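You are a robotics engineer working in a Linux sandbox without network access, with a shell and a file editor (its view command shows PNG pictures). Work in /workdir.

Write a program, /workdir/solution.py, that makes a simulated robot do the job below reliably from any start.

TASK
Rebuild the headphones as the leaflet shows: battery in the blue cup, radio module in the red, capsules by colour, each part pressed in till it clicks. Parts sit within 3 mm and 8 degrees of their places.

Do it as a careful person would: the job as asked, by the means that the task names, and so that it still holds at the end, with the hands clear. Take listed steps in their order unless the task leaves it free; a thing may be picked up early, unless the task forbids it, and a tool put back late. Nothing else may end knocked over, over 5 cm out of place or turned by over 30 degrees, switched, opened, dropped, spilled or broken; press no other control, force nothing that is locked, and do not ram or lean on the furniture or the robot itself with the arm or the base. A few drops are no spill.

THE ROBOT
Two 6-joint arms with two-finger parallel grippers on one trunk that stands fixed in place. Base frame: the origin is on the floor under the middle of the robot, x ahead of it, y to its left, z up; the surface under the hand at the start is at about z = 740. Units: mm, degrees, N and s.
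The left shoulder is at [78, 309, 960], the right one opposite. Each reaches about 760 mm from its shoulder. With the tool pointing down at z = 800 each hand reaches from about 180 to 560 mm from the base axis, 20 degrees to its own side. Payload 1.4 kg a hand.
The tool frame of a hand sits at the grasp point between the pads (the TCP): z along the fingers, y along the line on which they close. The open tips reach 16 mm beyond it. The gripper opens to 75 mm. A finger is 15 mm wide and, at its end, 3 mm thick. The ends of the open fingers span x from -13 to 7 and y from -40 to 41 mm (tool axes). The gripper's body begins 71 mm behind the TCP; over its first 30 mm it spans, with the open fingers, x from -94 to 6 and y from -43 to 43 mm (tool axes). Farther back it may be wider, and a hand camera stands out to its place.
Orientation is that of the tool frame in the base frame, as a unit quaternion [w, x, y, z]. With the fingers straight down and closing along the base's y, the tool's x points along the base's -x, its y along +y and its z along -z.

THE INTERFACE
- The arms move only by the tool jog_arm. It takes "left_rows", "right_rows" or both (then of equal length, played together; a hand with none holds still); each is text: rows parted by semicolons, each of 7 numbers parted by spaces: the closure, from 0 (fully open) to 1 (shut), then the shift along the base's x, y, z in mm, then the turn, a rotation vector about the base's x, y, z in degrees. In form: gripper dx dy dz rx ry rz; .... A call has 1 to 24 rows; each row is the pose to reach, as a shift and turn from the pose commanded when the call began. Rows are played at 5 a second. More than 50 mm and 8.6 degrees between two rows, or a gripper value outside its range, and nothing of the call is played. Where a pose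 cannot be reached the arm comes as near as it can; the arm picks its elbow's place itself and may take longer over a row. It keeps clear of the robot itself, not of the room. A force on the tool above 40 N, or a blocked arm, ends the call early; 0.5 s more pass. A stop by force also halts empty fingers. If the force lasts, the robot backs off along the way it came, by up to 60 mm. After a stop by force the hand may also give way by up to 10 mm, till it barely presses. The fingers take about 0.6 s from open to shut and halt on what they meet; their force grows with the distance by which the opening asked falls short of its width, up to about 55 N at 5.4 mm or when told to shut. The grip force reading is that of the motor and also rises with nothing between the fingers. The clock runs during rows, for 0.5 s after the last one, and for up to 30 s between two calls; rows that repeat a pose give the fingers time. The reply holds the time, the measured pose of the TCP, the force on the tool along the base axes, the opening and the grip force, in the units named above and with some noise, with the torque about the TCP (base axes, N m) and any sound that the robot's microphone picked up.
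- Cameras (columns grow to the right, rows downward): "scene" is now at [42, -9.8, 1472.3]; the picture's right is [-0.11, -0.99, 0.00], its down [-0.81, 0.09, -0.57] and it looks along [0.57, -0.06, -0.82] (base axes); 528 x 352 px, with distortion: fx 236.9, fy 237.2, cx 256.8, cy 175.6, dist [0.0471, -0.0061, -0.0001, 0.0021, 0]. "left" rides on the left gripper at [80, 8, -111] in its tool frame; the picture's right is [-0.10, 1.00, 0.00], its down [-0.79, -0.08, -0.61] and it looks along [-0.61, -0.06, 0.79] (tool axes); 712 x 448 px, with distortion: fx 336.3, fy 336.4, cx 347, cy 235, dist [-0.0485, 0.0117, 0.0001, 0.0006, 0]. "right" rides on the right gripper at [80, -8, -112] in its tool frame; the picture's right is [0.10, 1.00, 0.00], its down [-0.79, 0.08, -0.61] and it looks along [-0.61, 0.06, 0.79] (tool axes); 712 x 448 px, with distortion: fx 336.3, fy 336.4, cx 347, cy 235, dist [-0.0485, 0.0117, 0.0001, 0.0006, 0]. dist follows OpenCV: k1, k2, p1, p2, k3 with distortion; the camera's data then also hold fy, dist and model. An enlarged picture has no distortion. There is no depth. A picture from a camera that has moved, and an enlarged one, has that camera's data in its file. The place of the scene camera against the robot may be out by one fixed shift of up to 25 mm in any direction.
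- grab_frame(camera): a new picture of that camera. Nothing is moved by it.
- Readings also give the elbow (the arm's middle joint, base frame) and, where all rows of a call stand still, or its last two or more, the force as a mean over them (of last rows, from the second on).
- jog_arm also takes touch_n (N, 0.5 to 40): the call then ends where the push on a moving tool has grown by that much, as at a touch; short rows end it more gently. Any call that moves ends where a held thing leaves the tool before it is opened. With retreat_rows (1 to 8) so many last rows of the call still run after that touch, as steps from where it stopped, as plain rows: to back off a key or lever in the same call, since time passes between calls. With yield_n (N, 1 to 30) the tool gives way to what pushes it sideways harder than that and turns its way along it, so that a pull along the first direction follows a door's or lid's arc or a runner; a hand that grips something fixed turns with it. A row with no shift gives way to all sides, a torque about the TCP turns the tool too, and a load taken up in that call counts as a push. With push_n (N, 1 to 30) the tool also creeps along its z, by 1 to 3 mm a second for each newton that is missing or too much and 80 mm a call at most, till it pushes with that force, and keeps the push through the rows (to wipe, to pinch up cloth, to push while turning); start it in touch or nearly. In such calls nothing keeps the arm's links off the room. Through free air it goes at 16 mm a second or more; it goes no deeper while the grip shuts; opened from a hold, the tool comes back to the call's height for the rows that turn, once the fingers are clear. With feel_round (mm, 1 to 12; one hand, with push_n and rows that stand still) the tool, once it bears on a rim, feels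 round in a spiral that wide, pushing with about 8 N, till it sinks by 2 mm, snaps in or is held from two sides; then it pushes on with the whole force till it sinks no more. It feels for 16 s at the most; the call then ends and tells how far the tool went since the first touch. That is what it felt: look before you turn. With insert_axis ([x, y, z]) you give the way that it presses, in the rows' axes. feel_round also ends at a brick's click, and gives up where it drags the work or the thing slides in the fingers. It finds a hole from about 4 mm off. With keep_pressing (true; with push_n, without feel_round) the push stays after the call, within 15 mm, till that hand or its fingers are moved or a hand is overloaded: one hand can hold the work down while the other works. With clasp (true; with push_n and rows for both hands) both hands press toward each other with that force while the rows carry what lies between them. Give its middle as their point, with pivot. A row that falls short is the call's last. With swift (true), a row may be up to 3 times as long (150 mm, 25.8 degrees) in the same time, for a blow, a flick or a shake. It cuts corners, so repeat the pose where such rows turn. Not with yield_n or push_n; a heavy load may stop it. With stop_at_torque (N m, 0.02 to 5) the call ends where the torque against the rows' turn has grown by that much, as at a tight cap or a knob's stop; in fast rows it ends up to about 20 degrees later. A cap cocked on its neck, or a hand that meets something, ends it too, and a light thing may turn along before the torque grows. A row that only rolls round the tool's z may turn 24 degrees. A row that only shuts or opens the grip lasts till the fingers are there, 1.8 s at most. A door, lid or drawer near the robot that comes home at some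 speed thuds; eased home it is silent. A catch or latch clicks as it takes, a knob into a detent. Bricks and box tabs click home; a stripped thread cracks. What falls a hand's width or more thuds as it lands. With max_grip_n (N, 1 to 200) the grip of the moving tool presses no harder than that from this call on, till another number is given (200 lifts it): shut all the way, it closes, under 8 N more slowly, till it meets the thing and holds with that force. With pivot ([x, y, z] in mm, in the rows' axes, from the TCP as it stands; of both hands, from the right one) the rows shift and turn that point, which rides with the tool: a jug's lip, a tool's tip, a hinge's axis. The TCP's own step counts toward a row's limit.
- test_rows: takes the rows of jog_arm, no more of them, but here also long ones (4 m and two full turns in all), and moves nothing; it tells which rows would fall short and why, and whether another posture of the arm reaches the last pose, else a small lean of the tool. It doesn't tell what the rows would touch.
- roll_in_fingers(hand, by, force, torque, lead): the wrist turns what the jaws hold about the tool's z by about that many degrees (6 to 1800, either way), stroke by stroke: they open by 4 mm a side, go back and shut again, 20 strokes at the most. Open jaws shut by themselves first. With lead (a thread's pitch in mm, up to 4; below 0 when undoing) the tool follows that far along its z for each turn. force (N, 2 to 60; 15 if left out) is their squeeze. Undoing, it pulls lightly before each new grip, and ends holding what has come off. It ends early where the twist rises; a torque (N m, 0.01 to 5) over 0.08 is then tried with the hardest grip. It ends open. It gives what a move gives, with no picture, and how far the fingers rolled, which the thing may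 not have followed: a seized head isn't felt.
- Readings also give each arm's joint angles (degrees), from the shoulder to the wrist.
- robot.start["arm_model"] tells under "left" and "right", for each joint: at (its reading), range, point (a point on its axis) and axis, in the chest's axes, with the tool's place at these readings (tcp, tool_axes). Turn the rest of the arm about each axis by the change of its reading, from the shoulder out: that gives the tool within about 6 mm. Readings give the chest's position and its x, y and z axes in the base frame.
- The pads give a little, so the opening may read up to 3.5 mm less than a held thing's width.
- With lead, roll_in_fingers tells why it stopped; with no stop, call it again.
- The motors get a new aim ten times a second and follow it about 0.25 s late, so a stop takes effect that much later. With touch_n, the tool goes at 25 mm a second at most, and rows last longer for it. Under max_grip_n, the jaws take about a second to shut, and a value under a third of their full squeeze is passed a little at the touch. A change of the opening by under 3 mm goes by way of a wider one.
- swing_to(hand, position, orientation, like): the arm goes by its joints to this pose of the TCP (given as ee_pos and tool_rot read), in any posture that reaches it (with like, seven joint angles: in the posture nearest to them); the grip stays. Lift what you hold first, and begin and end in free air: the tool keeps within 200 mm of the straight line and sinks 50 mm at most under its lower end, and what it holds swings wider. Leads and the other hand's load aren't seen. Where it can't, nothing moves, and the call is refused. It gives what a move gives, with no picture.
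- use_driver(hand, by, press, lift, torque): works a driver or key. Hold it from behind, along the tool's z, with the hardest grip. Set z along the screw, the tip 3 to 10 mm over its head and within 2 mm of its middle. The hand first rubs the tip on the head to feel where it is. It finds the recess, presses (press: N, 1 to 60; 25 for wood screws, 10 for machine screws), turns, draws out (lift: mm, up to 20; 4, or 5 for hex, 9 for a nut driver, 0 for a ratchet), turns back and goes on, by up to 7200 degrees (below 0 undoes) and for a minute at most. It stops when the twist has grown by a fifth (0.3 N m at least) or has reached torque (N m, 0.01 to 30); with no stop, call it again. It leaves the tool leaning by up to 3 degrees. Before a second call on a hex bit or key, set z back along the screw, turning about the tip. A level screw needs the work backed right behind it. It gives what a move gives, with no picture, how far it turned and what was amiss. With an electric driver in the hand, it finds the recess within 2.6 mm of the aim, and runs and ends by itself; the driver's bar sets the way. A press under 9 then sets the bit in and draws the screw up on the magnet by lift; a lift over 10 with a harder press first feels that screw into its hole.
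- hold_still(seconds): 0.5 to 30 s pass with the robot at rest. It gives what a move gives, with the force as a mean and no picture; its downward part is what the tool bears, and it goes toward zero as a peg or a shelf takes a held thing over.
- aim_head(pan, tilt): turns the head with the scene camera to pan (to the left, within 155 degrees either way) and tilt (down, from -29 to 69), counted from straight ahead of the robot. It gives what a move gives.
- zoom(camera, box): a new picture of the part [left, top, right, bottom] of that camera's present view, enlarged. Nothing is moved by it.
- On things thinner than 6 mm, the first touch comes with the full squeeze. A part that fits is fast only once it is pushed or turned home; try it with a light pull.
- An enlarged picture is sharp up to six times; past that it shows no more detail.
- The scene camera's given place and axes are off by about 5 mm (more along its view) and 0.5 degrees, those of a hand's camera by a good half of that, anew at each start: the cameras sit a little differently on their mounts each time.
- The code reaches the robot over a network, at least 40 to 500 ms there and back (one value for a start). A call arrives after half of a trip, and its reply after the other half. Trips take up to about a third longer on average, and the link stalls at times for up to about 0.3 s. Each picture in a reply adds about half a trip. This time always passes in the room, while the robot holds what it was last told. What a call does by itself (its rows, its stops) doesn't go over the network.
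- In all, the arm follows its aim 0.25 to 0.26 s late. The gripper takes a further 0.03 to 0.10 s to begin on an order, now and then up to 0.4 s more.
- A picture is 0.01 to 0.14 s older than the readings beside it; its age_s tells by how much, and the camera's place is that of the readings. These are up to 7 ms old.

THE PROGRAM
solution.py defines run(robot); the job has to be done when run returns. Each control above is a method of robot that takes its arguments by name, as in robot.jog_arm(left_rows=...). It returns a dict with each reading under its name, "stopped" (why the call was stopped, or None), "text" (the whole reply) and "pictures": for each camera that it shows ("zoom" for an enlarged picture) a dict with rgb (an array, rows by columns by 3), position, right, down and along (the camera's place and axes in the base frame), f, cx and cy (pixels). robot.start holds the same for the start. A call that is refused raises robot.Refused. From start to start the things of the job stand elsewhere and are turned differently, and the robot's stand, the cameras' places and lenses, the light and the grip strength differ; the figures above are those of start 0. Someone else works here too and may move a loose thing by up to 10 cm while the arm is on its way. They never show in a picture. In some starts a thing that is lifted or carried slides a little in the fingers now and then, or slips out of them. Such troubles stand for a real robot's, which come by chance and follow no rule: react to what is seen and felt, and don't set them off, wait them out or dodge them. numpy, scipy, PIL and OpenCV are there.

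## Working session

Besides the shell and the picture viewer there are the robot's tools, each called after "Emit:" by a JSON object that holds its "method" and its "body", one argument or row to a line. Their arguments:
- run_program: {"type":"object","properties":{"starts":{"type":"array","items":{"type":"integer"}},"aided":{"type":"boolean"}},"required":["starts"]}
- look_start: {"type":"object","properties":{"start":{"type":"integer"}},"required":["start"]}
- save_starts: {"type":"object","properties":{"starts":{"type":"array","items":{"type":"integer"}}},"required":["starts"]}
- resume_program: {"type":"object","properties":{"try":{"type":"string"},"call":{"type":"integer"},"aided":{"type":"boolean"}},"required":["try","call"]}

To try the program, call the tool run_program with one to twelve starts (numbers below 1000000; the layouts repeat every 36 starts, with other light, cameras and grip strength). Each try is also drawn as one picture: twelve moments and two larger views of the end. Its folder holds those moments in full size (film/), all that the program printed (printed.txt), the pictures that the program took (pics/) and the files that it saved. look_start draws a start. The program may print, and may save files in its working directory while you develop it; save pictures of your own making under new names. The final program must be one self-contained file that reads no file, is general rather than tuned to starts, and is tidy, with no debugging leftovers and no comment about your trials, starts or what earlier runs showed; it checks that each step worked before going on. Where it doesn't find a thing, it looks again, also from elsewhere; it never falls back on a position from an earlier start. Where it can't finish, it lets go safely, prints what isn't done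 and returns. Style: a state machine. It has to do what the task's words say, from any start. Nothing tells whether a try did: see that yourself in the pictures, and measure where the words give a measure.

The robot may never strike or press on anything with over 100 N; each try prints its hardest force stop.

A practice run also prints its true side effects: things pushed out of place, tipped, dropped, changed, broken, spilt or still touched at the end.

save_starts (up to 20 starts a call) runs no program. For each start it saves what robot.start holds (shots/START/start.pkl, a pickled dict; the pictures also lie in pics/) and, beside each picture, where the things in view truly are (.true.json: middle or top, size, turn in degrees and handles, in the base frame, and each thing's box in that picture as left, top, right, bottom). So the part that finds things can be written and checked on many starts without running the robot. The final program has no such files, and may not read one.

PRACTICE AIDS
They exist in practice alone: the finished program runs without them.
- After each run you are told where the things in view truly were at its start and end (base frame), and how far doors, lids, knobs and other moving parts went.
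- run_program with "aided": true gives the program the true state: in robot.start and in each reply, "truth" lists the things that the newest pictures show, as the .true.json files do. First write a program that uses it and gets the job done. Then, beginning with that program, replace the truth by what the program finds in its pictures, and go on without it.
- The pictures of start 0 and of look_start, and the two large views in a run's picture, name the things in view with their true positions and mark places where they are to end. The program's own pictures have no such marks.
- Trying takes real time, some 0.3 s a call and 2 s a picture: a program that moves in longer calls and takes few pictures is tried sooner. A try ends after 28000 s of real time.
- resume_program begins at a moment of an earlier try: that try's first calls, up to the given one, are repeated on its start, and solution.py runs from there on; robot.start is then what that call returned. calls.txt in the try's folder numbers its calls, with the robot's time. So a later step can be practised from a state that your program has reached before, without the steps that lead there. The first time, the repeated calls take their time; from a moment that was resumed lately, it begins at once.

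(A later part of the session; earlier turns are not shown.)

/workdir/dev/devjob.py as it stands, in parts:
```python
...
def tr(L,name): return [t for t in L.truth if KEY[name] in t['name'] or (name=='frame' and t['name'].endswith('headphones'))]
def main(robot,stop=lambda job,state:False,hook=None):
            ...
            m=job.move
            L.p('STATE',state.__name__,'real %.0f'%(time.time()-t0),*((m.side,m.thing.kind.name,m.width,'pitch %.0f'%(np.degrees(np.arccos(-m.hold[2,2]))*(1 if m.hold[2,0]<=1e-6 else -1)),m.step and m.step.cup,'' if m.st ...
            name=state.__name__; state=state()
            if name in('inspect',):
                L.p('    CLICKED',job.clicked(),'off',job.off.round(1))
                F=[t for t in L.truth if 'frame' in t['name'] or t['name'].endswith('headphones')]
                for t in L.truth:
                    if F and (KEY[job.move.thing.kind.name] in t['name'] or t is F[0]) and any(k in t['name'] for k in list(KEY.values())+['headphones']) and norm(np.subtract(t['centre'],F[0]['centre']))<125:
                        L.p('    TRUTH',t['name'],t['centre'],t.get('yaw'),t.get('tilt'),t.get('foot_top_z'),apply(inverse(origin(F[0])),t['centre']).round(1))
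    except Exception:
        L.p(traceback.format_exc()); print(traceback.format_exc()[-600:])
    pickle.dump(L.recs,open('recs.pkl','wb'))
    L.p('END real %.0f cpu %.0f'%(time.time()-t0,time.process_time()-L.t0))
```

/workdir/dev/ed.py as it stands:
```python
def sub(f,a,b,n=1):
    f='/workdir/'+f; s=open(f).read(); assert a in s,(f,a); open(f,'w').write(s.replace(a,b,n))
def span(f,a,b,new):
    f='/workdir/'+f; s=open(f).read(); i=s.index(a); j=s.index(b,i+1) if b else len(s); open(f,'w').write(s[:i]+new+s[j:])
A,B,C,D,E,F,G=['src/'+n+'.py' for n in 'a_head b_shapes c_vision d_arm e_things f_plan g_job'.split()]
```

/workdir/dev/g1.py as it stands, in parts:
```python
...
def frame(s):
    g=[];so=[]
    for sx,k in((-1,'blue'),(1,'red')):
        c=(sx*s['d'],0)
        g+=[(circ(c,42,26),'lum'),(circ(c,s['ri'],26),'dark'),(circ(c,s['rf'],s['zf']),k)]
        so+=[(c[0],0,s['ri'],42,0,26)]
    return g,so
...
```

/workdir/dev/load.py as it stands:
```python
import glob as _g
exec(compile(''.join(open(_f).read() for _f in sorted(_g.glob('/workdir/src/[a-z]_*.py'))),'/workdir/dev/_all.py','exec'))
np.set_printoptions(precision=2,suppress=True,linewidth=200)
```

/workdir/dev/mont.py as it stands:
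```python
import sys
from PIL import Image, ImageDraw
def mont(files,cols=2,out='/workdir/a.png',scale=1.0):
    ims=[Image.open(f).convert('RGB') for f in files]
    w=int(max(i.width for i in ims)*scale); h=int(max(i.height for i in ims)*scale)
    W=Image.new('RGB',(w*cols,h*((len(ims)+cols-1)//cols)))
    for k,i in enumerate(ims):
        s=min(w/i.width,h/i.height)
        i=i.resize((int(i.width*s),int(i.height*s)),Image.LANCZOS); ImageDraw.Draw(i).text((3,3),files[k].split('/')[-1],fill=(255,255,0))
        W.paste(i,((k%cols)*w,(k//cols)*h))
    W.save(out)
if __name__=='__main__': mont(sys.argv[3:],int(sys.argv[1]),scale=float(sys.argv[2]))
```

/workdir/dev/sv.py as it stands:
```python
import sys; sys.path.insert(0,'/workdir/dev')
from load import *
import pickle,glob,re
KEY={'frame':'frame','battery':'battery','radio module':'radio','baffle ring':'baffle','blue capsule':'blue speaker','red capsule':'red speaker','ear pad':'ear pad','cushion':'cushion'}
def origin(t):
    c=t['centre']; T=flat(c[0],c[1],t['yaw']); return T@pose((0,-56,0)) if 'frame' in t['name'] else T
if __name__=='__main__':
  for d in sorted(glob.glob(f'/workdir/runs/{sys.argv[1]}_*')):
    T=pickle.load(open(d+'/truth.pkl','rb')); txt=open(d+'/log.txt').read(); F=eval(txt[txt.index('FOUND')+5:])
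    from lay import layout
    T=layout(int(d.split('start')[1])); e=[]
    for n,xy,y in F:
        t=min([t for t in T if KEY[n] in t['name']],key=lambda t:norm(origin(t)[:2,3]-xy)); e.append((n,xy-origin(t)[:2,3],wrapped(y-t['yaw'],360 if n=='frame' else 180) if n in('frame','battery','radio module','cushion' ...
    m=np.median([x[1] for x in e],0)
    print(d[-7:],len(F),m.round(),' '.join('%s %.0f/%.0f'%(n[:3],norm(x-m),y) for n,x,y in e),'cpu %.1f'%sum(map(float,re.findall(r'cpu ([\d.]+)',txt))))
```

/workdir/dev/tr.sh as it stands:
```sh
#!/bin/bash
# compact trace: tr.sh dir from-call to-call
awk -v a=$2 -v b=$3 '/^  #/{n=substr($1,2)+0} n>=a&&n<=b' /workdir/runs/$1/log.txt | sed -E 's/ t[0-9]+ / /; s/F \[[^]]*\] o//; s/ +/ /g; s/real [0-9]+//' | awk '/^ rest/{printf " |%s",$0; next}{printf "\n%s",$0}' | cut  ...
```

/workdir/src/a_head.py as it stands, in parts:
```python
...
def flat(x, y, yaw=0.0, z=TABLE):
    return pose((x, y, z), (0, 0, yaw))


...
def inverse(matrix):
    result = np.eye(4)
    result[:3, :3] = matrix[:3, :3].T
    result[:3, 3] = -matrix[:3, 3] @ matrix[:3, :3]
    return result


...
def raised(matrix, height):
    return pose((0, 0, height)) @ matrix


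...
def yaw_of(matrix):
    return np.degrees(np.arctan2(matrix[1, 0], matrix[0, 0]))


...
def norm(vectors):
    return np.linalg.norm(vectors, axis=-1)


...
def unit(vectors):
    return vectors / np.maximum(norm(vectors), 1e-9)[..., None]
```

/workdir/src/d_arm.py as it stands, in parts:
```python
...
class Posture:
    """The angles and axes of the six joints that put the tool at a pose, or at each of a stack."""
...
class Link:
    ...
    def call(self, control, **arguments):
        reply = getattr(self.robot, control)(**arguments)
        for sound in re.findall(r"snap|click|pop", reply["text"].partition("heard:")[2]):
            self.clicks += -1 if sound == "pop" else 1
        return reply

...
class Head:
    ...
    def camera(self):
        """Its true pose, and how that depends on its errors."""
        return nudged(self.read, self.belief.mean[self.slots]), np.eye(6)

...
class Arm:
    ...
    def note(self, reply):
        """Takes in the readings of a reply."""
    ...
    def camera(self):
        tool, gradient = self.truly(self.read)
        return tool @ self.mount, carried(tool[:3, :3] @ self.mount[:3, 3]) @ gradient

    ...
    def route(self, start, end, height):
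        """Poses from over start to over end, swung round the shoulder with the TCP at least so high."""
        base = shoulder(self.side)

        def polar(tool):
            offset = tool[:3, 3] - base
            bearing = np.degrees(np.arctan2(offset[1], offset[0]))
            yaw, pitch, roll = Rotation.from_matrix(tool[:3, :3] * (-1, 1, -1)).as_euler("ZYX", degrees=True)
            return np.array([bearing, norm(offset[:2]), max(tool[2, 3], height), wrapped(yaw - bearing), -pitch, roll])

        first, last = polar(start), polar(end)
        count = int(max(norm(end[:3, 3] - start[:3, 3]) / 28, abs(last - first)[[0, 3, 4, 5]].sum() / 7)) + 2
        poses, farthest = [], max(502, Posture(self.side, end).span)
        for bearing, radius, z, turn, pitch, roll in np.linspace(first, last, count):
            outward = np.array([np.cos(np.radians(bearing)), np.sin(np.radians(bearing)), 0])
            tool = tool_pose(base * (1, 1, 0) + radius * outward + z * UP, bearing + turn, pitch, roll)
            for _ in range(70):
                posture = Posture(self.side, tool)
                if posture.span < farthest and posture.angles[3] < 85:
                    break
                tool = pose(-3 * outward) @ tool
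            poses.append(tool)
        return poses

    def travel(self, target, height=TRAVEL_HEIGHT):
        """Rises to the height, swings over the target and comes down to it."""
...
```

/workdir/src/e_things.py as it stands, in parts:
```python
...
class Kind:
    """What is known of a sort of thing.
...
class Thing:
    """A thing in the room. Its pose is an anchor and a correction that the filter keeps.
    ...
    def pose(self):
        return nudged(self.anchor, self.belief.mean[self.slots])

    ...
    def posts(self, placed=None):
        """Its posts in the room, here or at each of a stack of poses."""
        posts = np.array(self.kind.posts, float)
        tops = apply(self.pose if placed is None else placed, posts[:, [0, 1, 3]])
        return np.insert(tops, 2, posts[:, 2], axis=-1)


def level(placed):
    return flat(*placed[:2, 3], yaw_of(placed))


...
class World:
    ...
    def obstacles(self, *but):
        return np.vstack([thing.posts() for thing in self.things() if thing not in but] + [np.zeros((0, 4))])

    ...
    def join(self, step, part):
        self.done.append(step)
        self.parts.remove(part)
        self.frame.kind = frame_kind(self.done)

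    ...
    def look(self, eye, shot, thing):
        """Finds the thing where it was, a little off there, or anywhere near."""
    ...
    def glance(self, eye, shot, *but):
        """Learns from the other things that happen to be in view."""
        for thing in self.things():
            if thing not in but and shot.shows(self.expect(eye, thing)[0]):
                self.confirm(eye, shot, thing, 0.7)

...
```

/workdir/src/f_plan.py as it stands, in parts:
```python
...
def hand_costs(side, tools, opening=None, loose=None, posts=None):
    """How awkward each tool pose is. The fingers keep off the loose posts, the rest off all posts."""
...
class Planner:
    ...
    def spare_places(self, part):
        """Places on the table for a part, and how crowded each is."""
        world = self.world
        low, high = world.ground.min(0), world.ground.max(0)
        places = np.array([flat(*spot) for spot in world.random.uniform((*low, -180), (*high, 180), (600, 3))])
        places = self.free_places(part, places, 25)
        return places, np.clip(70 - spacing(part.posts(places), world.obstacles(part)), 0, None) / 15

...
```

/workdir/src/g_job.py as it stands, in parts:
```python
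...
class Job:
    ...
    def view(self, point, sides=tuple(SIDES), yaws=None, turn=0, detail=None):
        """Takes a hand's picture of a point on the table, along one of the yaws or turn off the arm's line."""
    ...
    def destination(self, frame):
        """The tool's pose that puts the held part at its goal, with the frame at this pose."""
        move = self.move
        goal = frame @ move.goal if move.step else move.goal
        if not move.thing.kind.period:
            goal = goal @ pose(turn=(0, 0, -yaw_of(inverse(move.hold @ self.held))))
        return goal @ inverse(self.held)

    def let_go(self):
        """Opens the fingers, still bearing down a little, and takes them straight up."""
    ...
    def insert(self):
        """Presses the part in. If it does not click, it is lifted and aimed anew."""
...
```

```bash
cd /workdir; f(){ sed 's/ 0\.0 0\.0 0\.0\]/]/' | grep -v "^STATE \(align\|plan\)\|grab_frame" | sed -E 's/\| rest/|/; s/lag \[.* ([-0-9.]+) *\]/lag \1/' | cut -c1-140; }; dev/tr.sh 027_start46 392 442 250 | f | grep -v "^ #4[0-2][0-9] [lr] " | head -48; echo; dev/tr.sh 027_start38 300 326 250 | f | head -40;  ls runs/027_start46/ov | sed -n '/03[3-9]/p;/04[0-3]/p' | tr '\n' ' '
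```

```text
 held True share 0.80 n 41 change [ 0. 0. -0. 0. 0. 0.] vs nominal [12.6 0.6 -7.4 -0.7 24.8 -2.4]
 confirm frame True share 0.61 n 105 chi 27 [ 0.5 -1.5 -0.2 -0.1 -0.3 -0.6] at [ 466.6 -121.2 740. ] -151.1
 #393 r n2 [1.00 -3.5 -1.1 -4.0 -0.3 0.6 -0.6] [535.1, -250.7, 795.7] 26.0 
 #394 r n1 [1.00 -1.9 -1.0 -2.6 -0.3 0.3 -0.3] [534.8, -250.7, 795.4] 26.0 
 #395 r n1 [1.00 -1.6 -1.0 -2.3 -0.2 0.2 -0.3] [534.8, -251.3, 795.4] 26.0 
 #396 r n1 [1.00 -1.5 -0.8 -2.2 -0.3 0.1 0.3] [534.6, -250.9, 795.3] 26.0 
 held True share 0.79 n 41 change [-0. -0. -0. 0. 0. 0.] vs nominal [12.6 0.6 -7.4 -0.7 24.8 -2.4]
 confirm frame False share 0.60 n 103 chi 30 [ 1.2 -1. -0.9 -0. -0.4 -0.5] at [ 466.6 -121.2 740. ] -151.1
 confirm frame False share 0.60 n 103 chi -1 [ 1.2 -1. -0.9 -0. -0.4 -0.5] at [ 466.6 -121.2 740. ] -151.1
 search frame False at [ 466.6 -121.2 740. ] -151.1 cpu 2.2
STATE put_back 
STATE carry 
 #399 r n19 [1.00 -45.9 264.8 94.0 1.5 -12.7 0.3] [434.5, 6.6, 845.9] 26.0 
STATE set_down 
STATE review 
 confirm cushion False share 0.44 n 32 chi -1 [-10.6 -0.8 0.1 -0. -0. -4.4] at [441.1 19.5 740. ] -151.8
 confirm cushion True share 0.76 n 55 chi 5 [-15.6 -2.3 -5.3 -1.1 -1.3 -3.3] at [453.3 27.4 740. ] -154.9
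STATE hunt 
 confirm frame False share 0.04 n 25 chi -1 [ 0.6 1.7 0.3 -0.4 0.6 -0.4] at [ 466.5 -121.3 740. ] -151.1
 confirm cushion True share 0.75 n 54 chi 2 [ 4.4 4.3 -0. 0. 0. -0.5] at [451.2 21.6 740. ] -155.4
 search frame True at [ 461. -119. 740.] -160.4 cpu 3.0
STATE approach  right cushion 22.8 pitch 10 
 confirm cushion True share 0.58 n 42 chi 13 [-0.4 -2.8 0.3 -0.1 0. 0.1] at [451.2 21.9 740. ] -155.4
 confirm cushion True share 0.57 n 41 chi 7 [ 0.2 -1.9 0.2 0.1 -0. 0. ] at [451.2 22. 740. ] -155.4
 confirm frame True share 0.86 n 87 chi 21 [ 0.4 1. -0.2 -0.2 0.1 -0.9] at [ 461.1 -119.2 740. ] -160.6
STATE grasp 
STATE lift 
 held True share 0.68 n 39 change [ 2.7 1.6 -1.7 0.2 8.2 -0.2] vs nominal [ 3.3 1.6 -2.9 0.2 8.2 -0.2]
STATE carry 
 held True share 0.76 n 41 change [-0.1 0. -0. 0. -0. -0. ] vs nominal [ 3.2 1.6 -2.9 0.2 8.2 -0.2]
 confirm frame True share 0.74 n 193 chi 3 [-0.2 -0.4 0.9 0.1 0.1 0.2] at [ 461.1 -119.2 740. ] -160.6
 #432 r n10 [1.00 3.7 -2.9 -38.8 0.3 -0.6 0.2] [505.7, -259.8, 799.1] 25.9 
 #433 r n1 [1.00 -1.3 -1.5 -3.0 -0.1 0.3 -0.3] [504.7, -262.8, 796.1] 25.9 
 held True share 0.71 n 34 change [-0.1 0. -0. 0. -0. 0. ] vs nominal [ 3.1 1.6 -3. 0.2 8.1 -0.2]
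 confirm frame True share 0.63 n 140 chi 2 [ 0. 0.2 -0.5 0.1 0.1 0. ] at [ 461.1 -119.2 740. ] -160.6
STATE insert 
 #436 r n1 [1.00 -0.7 0.5 -2.0] [504.0, -262.4, 794.2] 25.9  | [ -0.5 0.9 -29. -0. 0.3 -0.1] lag 4.3
 #437 r n1 [1.00 -0.3 0.6 -2.0] [504.4, -262.4, 793.3] 25.9  | [ -0.8 0.6 -28.1 -0.2 0.5 -0.3] lag 5.4
 #438 r n1 [1.00 -0.5 0.3 -2.0] [503.1, -260.9, 791.2] 25.9  | [ 0.3 0.9 -26. -0.1 0.5 0. ] lag 5.3
 #439 r n1 [1.00 0.2 0.6 -2.0] [503.5, -261.8, 791.1] 25.9  | [ -0. 1. -25.9 -0.1 0.5 -0.1] lag 7.2
 #440 r n1 [1.00 0.0 0.0 -2.4] [503.7, -261.8, 790.9] 25.9  | [ -0.2 0.9 -25.7 -0.1 0.5 -0.1] lag 9.5
 #441 r n2 [1.00 0.0 0.0 -3.2] [503.9, -261.7, 790.5] 25.9  | [ -0.4 0.9 -25.3 -0.1 0.4 0. ] lag 12.2
 #442 r n1 [1.00 -0.4 0.9 0.0] [504.2, -260.9, 790.8] 25.9  | [ -0.8 0.8 -25.6 -0.1 0.5 -0. ] lag 12.5



 held True share 0.84 n 36 change [-0.5 -0.2 -0. 0.2 -0.1 -0.3] vs nominal [-1.1 -0.2 0.2 0.2 -0.1 -0.3]
STATE carry 
 #301 r n19 [1.00 256.3 -143.9 58.5 1.3 1.1 13.4] [556.1, -125.8, 838.2] 22.5 
 held True share 0.79 n 34 change [ 0.1 0. 0. 0. -0. 0. ] vs nominal [-1.1 -0.2 0.2 0.2 -0.2 -0.3]
 confirm frame True share 0.77 n 201 chi 17 [-2.9 2.6 0.6 0.1 0.1 0.2] at [ 423.5 -112.5 740. ] -90.2
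 #304 r n1 [1.00 4.9 5.7 0.0 0.8 -0.7 0.1] [563.1, -121.1, 840.6] 22.5 
 held True share 0.84 n 37 change [-1. 0.3 2.8 0.4 -0.1 -0.4] vs nominal [-2.1 0.1 3. 0.7 -0.2 -0.7]
 confirm frame False share 0.75 n 176 chi 64 [ 1.6 -2.9 -0.5 0.3 0.1 -0.1] at [ 423.5 -112.5 740. ] -90.2
 confirm frame True share 0.78 n 185 chi 0 [ 1.7 -3.2 -0.7 0.2 0.1 0.1] at [ 420.6 -113.7 740. ] -90.2
 #307 r n2 [1.00 -8.6 -4.3 0.0 -0.5 2.0 -0.1] [556.6, -122.6, 840.6] 22.5 
 held True share 0.84 n 37 change [-0. -0. -0. -0. 0. 0.] vs nominal [-2.1 0.1 3. 0.7 -0.2 -0.7]
 confirm frame True share 0.77 n 196 chi 26 [-1.2 2.6 0.3 -0.1 -0. -0.1] at [ 431.1 -106.5 740. ] -91.6
 #310 r n11 [1.00 3.9 -0.8 -42.0 -0.0 -0.5 -0.3] [558.8, -122.6, 800.0] 22.5 
 held True share 0.82 n 36 change [-0.1 0. -0. 0. -0. 0.1] vs nominal [-2.2 0.1 3. 0.7 -0.2 -0.6]
 confirm frame True share 0.62 n 141 chi 3 [ 0.8 -0.2 0.1 -0.3 0.2 0.1] at [ 430.4 -109.1 740. ] -91.2
STATE insert 
 #313 r n1 [1.00 0.7 -1.0 -2.0] [558.6, -123.1, 797.0] 22.5  | [ 1.2 -1.1 -28. 0.2 -0.3 -0.2] lag 2.8
 #314 r n1 [1.00 0.7 -0.6 -2.0] [558.5, -123.4, 796.1] 22.5  | [ 1.4 -0.7 -27. 0.1 -0.3 -0.2] lag 3.9
 #315 r n1 [1.00 0.8 -0.4 -2.0] [558.6, -123.1, 793.4] 22.5  | [ 1.3 -0.8 -24.4 0.2 -0.5 -0.3] lag 3.2
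 #316 r n1 [1.00 0.8 -0.5 -2.0] [559.8, -123.8, 791.5] 22.5  | [ 0.2 -0.2 -22.5 0.2 -0.4 -0.2] lag 3.3
 #317 r n1 [1.00 0.1 -0.1 -2.0] [560.5, -123.6, 791.0] 22.5  | [ -0.5 -0.4 -22. 0.2 -0.2 -0.2] lag 4.8
 #318 r n1 [1.00 -0.3 -0.2 -2.0] [560.3, -123.8, 790.1] 22.5  | [ -0.2 -0.2 -21. 0.1 -0.1 -0.2] lag 5.9
 #319 r n1 [1.00 -0.1 -0.1 -2.0] [560.4, -123.9, 789.9] 22.5  | [ -0.3 -0.1 -20.9 0.1 -0.1 -0.2] lag 7.7
 #320 r n2 [1.00 0.0 0.0 -2.6] [560.2, -123.9, 789.6] 22.5  | [ -0.1 -0.1 -20.5 0.1 -0.1 -0.2] lag 9.9
 #321 r n2 [1.00 0.0 0.0 -3.3] [560.2, -123.9, 789.5] 22.5  | [ -0.1 -0.1 -20.4 0.1 -0.1 -0.2] lag 13.1
 #322 r n1 [1.00 -0.1 -0.1 0.0] [560.3, -123.9, 789.5] 22.5  | [ -0.2 -0.1 -20.5 0.1 -0.1 -0.2] lag 13.1
 #323 r n18 [1.00 0.0 0.0 0.0] [561.6, -123.6, 789.2] 22.5  | [ -1.3 -0.3 -20.2 -0.1 0.3 -0.2] lag 12.8
 #324 r n1 [1.00 -1.3 -0.3 0.0] [561.1, -122.5, 789.1] 22.5  | [ -1.1 -0.7 -20.1 -0.1 0.5 -0.2] lag 12.7
 #325 r n18 [1.00 0.0 0.0 0.0] [564.3, -122.9, 786.5] 22.5  | [ -3.8 -1. -17.6 -0.4 1.2 -0.5] lag 10.1
 #326 r n2 [1.00 -3.8 -1.0 0.0] [563.9, -123.4, 786.7] 22.5  | [ -3.3 -0.5 -17.9 -0.5 1.8 -0.6] lag 10.3

0033.jpg 0036.jpg 0041.jpg 0331.jpg 0337.jpg 0340.jpg 0348.jpg 0351.jpg 0354.jpg 0359.jpg 0362.jpg 0365.jpg 0371.jpg 0377.jpg 0383.jpg 0386.jpg 0389.jpg 0392.jpg 0398.jpg 0409.jpg 0420.jpg 0423.jpg 0428.jpg 0431.jpg 0435.jpg 
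```

```bash
cd /workdir; grep -n "cushion" runs/027_start46/log.txt | sed -n '1,40p' | grep -v STATE | cut -c1-130 | awk 'NR<=12'; python3 dev/mont.py 3 0.62 runs/027_start46/ov/{0331,0377,0386,0389}.jpg runs/027_start38/ov/{0303,0306}.jpg; ls runs/027_start46/ov | tr '\n' ' ' | cut -c400-900
```

```text
15:    search cushion True at [366.  -12.5 740. ] 4.6 cpu 0.6
350:    confirm cushion False share 0.00 n 0 chi -1 [0. 0. 0. 0. 0. 0.] at [360.  -15.6 740. ] 4.9
351:    search cushion True at [435.1  11.2 740. ] -149.3 cpu 0.9
525:    confirm cushion False share 0.47 n 34 chi -1 [-0.9  0.3  0.4 -0.1 -0.   0.2] at [435.   11.5 740. ] -149.4
526:    confirm cushion True share 0.76 n 55 chi 10 [ 3.2 -2.8  9.5 -3.  -0.7 -2.4] at [435.    8.9 740. ] -151.5
531:    confirm cushion True share 0.72 n 52 chi 1 [ 0.7 -0.3  1.5 -0.6 -0.3 -0.2] at [436.    7.9 740. ] -151.8
536:    confirm cushion True share 0.74 n 53 chi 0 [ 0.2 -0.3  0.9 -0.3 -0.2 -0.1] at [436.2   7.9 740. ] -151.9
541:    confirm cushion True share 0.75 n 54 chi 1 [-0.1 -0.3  0.6 -0.2 -0.2 -0. ] at [436.6   8.2 740. ] -151.9
546:    confirm cushion True share 0.71 n 51 chi 1 [-0.  -0.5  0.3 -0.2 -0.   0.1] at [436.4   8.6 740. ] -151.8
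573:    confirm cushion True share 0.67 n 48 chi 2 [-0.3 -4.2 -0.  -0.   0.  -0.1] at [434.8  12.3 740. ] -151.9
576:    confirm cushion True share 0.60 n 43 chi 1 [-0.  -0.8  0.1  0.  -0.   0.1] at [434.4  12.4 740. ] -152.0
659:    confirm cushion False share 0.44 n 32 chi -1 [-10.6  -0.8   0.1  -0.   -0.   -4.4] at [441.1  19.5 740. ] -151.8
3.jpg 0249.jpg 0252.jpg 0258.jpg 0261.jpg 0266.jpg 0276.jpg 0282.jpg 0285.jpg 0290.jpg 0293.jpg 0297.jpg 0308.jpg 0315.jpg 0319.jpg 0323.jpg 0327.jpg 0331.jpg 0337.jpg 0340.jpg 0348.jpg 0351.jpg 0354.jpg 0359.jpg 0362.jpg 0365.jpg 0371.jpg 0377.jpg 0383.jpg 0386.jpg 0389.jpg 0392.jpg 0398.jpg 0409.jpg 0420.jpg 0423.jpg 0428.jpg 0431.jpg 0435.jpg 0458.jpg 0461.jpg 0467.jpg 0470.jpg 0474.jpg 0503.jpg 0514.jpg 0517.jpg 0522.jpg 0525.jpg 0528.jpg 0534.jpg 0540.jpg 0546.jpg 0549.jpg 0555.jpg 0559.jpg 
```

View /workdir/a.png

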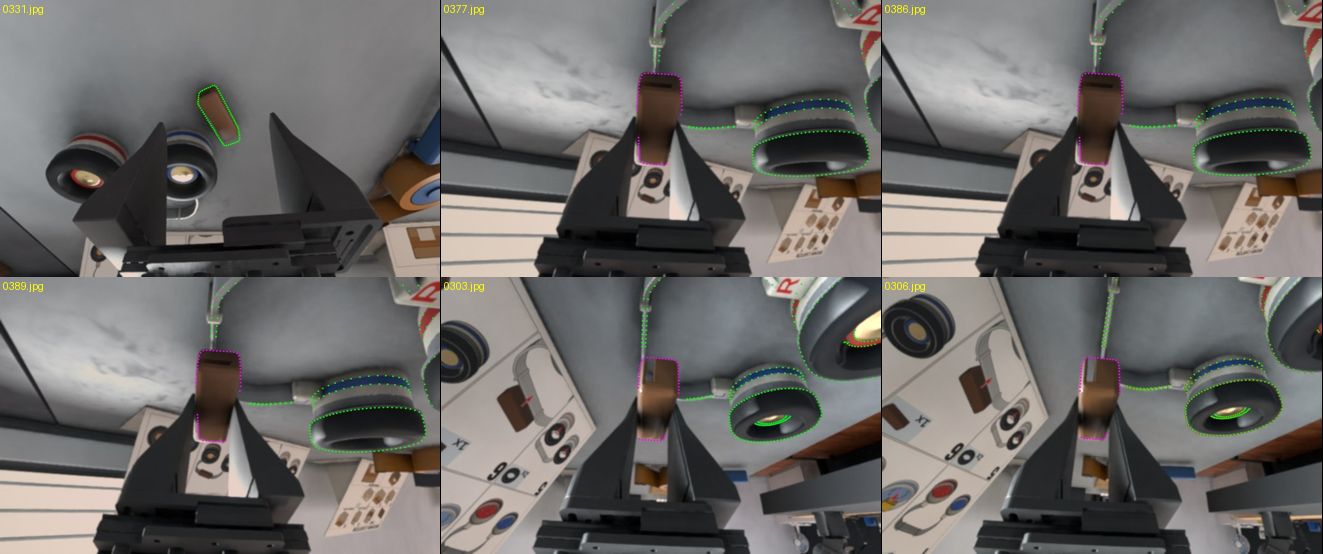

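```bash
cd /workdir; dev/tr.sh 027_start46 29 46 200 | grep -v "grab_frame"| head -24 | cut -c1-170; python3 dev/mont.py 3 0.62 runs/027_start46/ov/{0033,0036,0041}.jpg $(ls runs/027_start46/ov/*.jpg | awk -F/ '{n=substr($4,1,4)+0} n>41&&n<80' | awk 'NR==1||NR==3||NR==6')
```

```text
 confirm frame True share 0.60 n 148 chi 1 [-0.4 0.2 0.3 -0. -0.2 -0. ] at [505.5 -96.5 740. ] -87.9
 #31 r n24 [0.00 213.8 119.0 -114.7 -2.8 -9.6 -13.4] [171.9, -244.0, 1015.5] 74.9 ['SHORT (row 1: joint 4 at its end (1 is at the shoulder); short by 19.0 mm and 0.0 degr
 confirm frame True share 0.66 n 162 chi 2 [-0.4 0.1 0.1 -0.3 -0.1 -0. ] at [505.9 -96.3 740. ] -87.9
STATE plan 
STATE approach  right battery 22 pitch 19 blue 
 #34 r n24 [0.47 184.2 214.4 -126.3 -0.1 -14.0 15.1] [169.8, -244.7, 1014.9] 39.9 ['SHORT (row 1: joint 4 at its end (1 is at the shoulder); short by 31.0 mm and 0.0 degr
 confirm battery True share 0.74 n 53 chi 0 [-0.2 0. -0.2 -0. -0. 0. ] at [392.6 45.3 740. ] 15.7
 #37 r n24 [0.47 95.6 126.4 -102.2 0.2 -7.7 8.3] [264.8, -122.1, 912.5] 39.9 
 #38 r n24 [0.47 95.6 126.4 -102.2 0.2 -7.7 8.3] [358.4, 3.6, 811.8] 39.9 
 #39 r n6 [0.47 23.9 31.6 -25.6 0.0 -1.9 2.1] [383.7, 36.5, 786.2] 39.9 
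 confirm battery True share 1.00 n 72 chi 0 [ 2.1 0. 1.2 -0.1 -0.1 -0.1] at [393. 45.8 740. ] 15.6
STATE grasp 
 #42 r n7 [0.47 1.6 5.2 -24.1 -0.1 -0.6 0.6] [387.5, 54.3, 771.4] 40.1 
 #43 r n3 [0.47 -1.3 -8.4 -6.4 -1.2 0.8 -0.4] [388.4, 53.0, 771.5] 39.8 
 #44 r n3 [0.47 -0.9 -8.4 -6.6 -1.4 0.9 -0.6] [390.7, 40.4, 767.6] 40.0 
 #45 r n2 [0.47 -2.1 -0.3 -3.7 -0.3 0.4 0.0] [387.9, 34.7, 757.9] 40.0 
 #46 r n3 [0.47 0.0 0.0 0.0 0.0 0.0 0.0] [387.4, 35.6, 758.4] 40.0 
```

View /workdir/a.png

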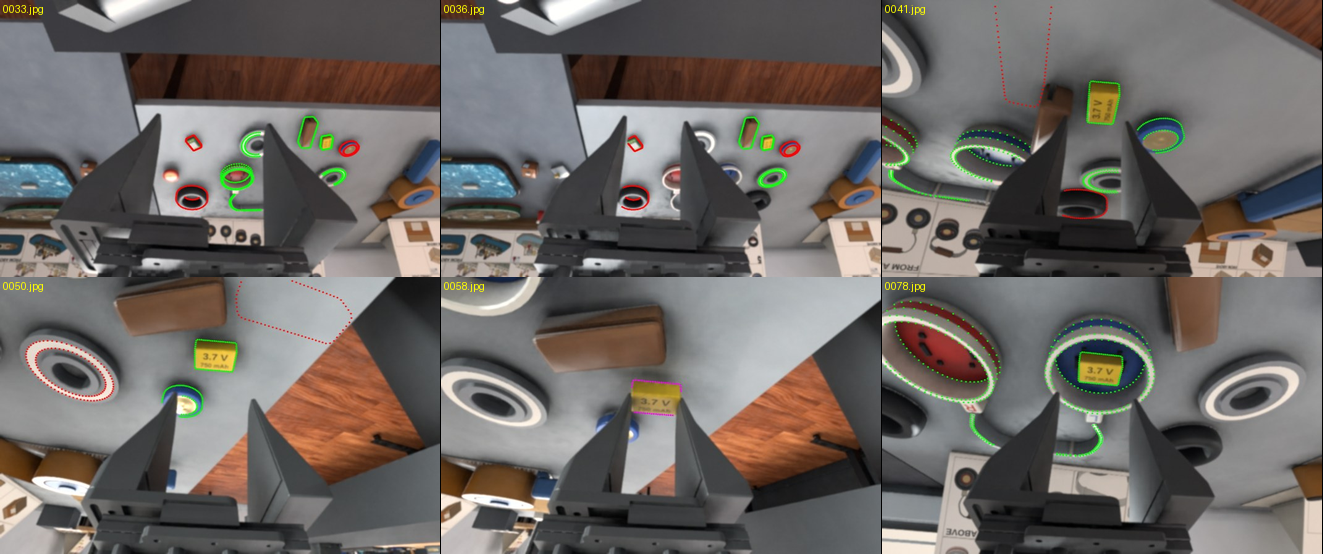

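```bash
cd /workdir/dev; python3 - <<'E'
from ed import *
span(D,"            for _ in range(70):","            poses.append(tool)",'''            for _ in range(70):
                posture = Posture(self.side, tool)
                cramped = posture.angles[3] > 85
                if posture.span < farthest and not cramped:
                    break
                tool = pose(-3 * (UP if cramped and tool[2, 3] > height + 3 else outward)) @ tool
''')
E
cat > x2.py <<'E'
"""forced drops, for pictures of fallen parts"""
from devjob import *
import os
def hook(L,job):
    x0=robot_x=L.start['left_ee_pos'][0]
    fr=[t for t in L.start['truth'] if 'frame' in t['name']][0]['centre']
    k={492:0,486:1,468:2,469:3,514:4,504:0,503:2,451:0}[int(fr[0])]
    rs=np.random.default_rng(int(fr[0])); data=[]; cnt={}
    stage=lambda s:[i for i,g in enumerate(STAGES) if s in g][0]
    carry=Job.carry
    def drop(self):
        step=self.steps[0]; arm=self.arm; thing=self.move.thing; W=self.world
        if stage(step)<k or not self.move.step and stage(step)<4: return carry(self)
        height=W.obstacles()[:,3].max(initial=TABLE+W.frame.kind.height)+16
        over=stage(step)==k and self.move.step
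        if over:
            T=self.destination(W.frame.pose); T=pose((*rs.normal(0,12 if k==0 else 16,2),0))@T
        else:
            pl,cr=self.planner.spare_places(thing); c=np.array([flat(*p[:2,3],yaw_of(thing.pose)) for p in pl])
            cost=hand_costs(arm.side,c@self.move.hold)+2*cr+abs(norm(c[:,:2,3]-thing.pose[:2,3])-80)/30
            T=c[cost.argmin()]@inverse(self.held)
        above=raised(T,height-(T@self.held)[2,3])
        d=unit((above[:3,3]-arm.tool[:3,3])*(1,1,0))
        arm.travel(pose(-60*d)@above,above[2,3])
        cl=1-(self.move.width+7)/75
        rows=';'.join('%.2f %.1f %.1f 0 0 0 0'%(1 if i<1 else cl,*(d[:2]*28*min(i+1,4))) for i in range(7))
        r=self.link.call('jog_arm',**{arm.side+'_rows':rows}); arm.note(r); arm.aim=arm.read
        self.let_go(); P=level(above@inverse(self.move.hold)); thing.put(P,ON_TABLE)
        views=[]
        for turn in (0,50,-50):
            shot=self.view(P[:3,3]+15*UP,turn=turn)
            if shot:
                W.glance(self.arm,shot,thing); views.append((L.n,self.arm.camera()[0],shot.covers))
        tt=min(tr(L,thing.kind.name),key=lambda t:norm(np.subtract(t['centre'][:2],P[:2,3]))+99*(t['centre'][2]>760 and stage(step)>k),default=None)
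        L.p('DROP',thing.kind.name,'over' if over else 'table',P[:2,3].round(),views[0][0],[(t['centre'],t.get('tilt'),t.get('foot_top_z')) for t in tr(L,thing.kind.name)])
        data.append(dict(kind=thing.kind.name,near=P,views=views,truth=tr(L,thing.kind.name),frame=W.frame.pose,done=len(W.done),ground=W.ground,others=[(p.kind.name,p.pose) for p in W.parts if p is not thing and p.found]))
        pickle.dump(data,open('drops.pkl','wb'))
        cnt[thing]=cnt.get(thing,0)+1
        if not over and tt and tt.get('tilt',0)<5 and tt['centre'][2]<755 and cnt[thing]<(4 if thing.kind.name in('cushion','blue capsule','red capsule') else 1) and W.look(self.arm,shot,thing): self.plans=0; return self.plan
        self.steps.pop(0); self.plans=0; W.parts.remove(thing)
        if tt: g=Thing(Kind('junk',thing.kind.shape,[],0,[(0,0,thing.kind.posts[0][2]+10,tt['foot_top_z'][1]-740)],[]),self.belief); g.put(flat(*tt['centre'][:2]),np.zeros(6)); W.parts.append(g)
        return self.plan
    drop.__name__='carry'; Job.carry=drop
E
cat > ../solution.py <<'E'
import sys; sys.path.insert(0,'/workdir/dev')
import devjob,x2
def run(robot): devjob.main(robot,hook=x2.hook)
E
```

```text
(no output)
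```

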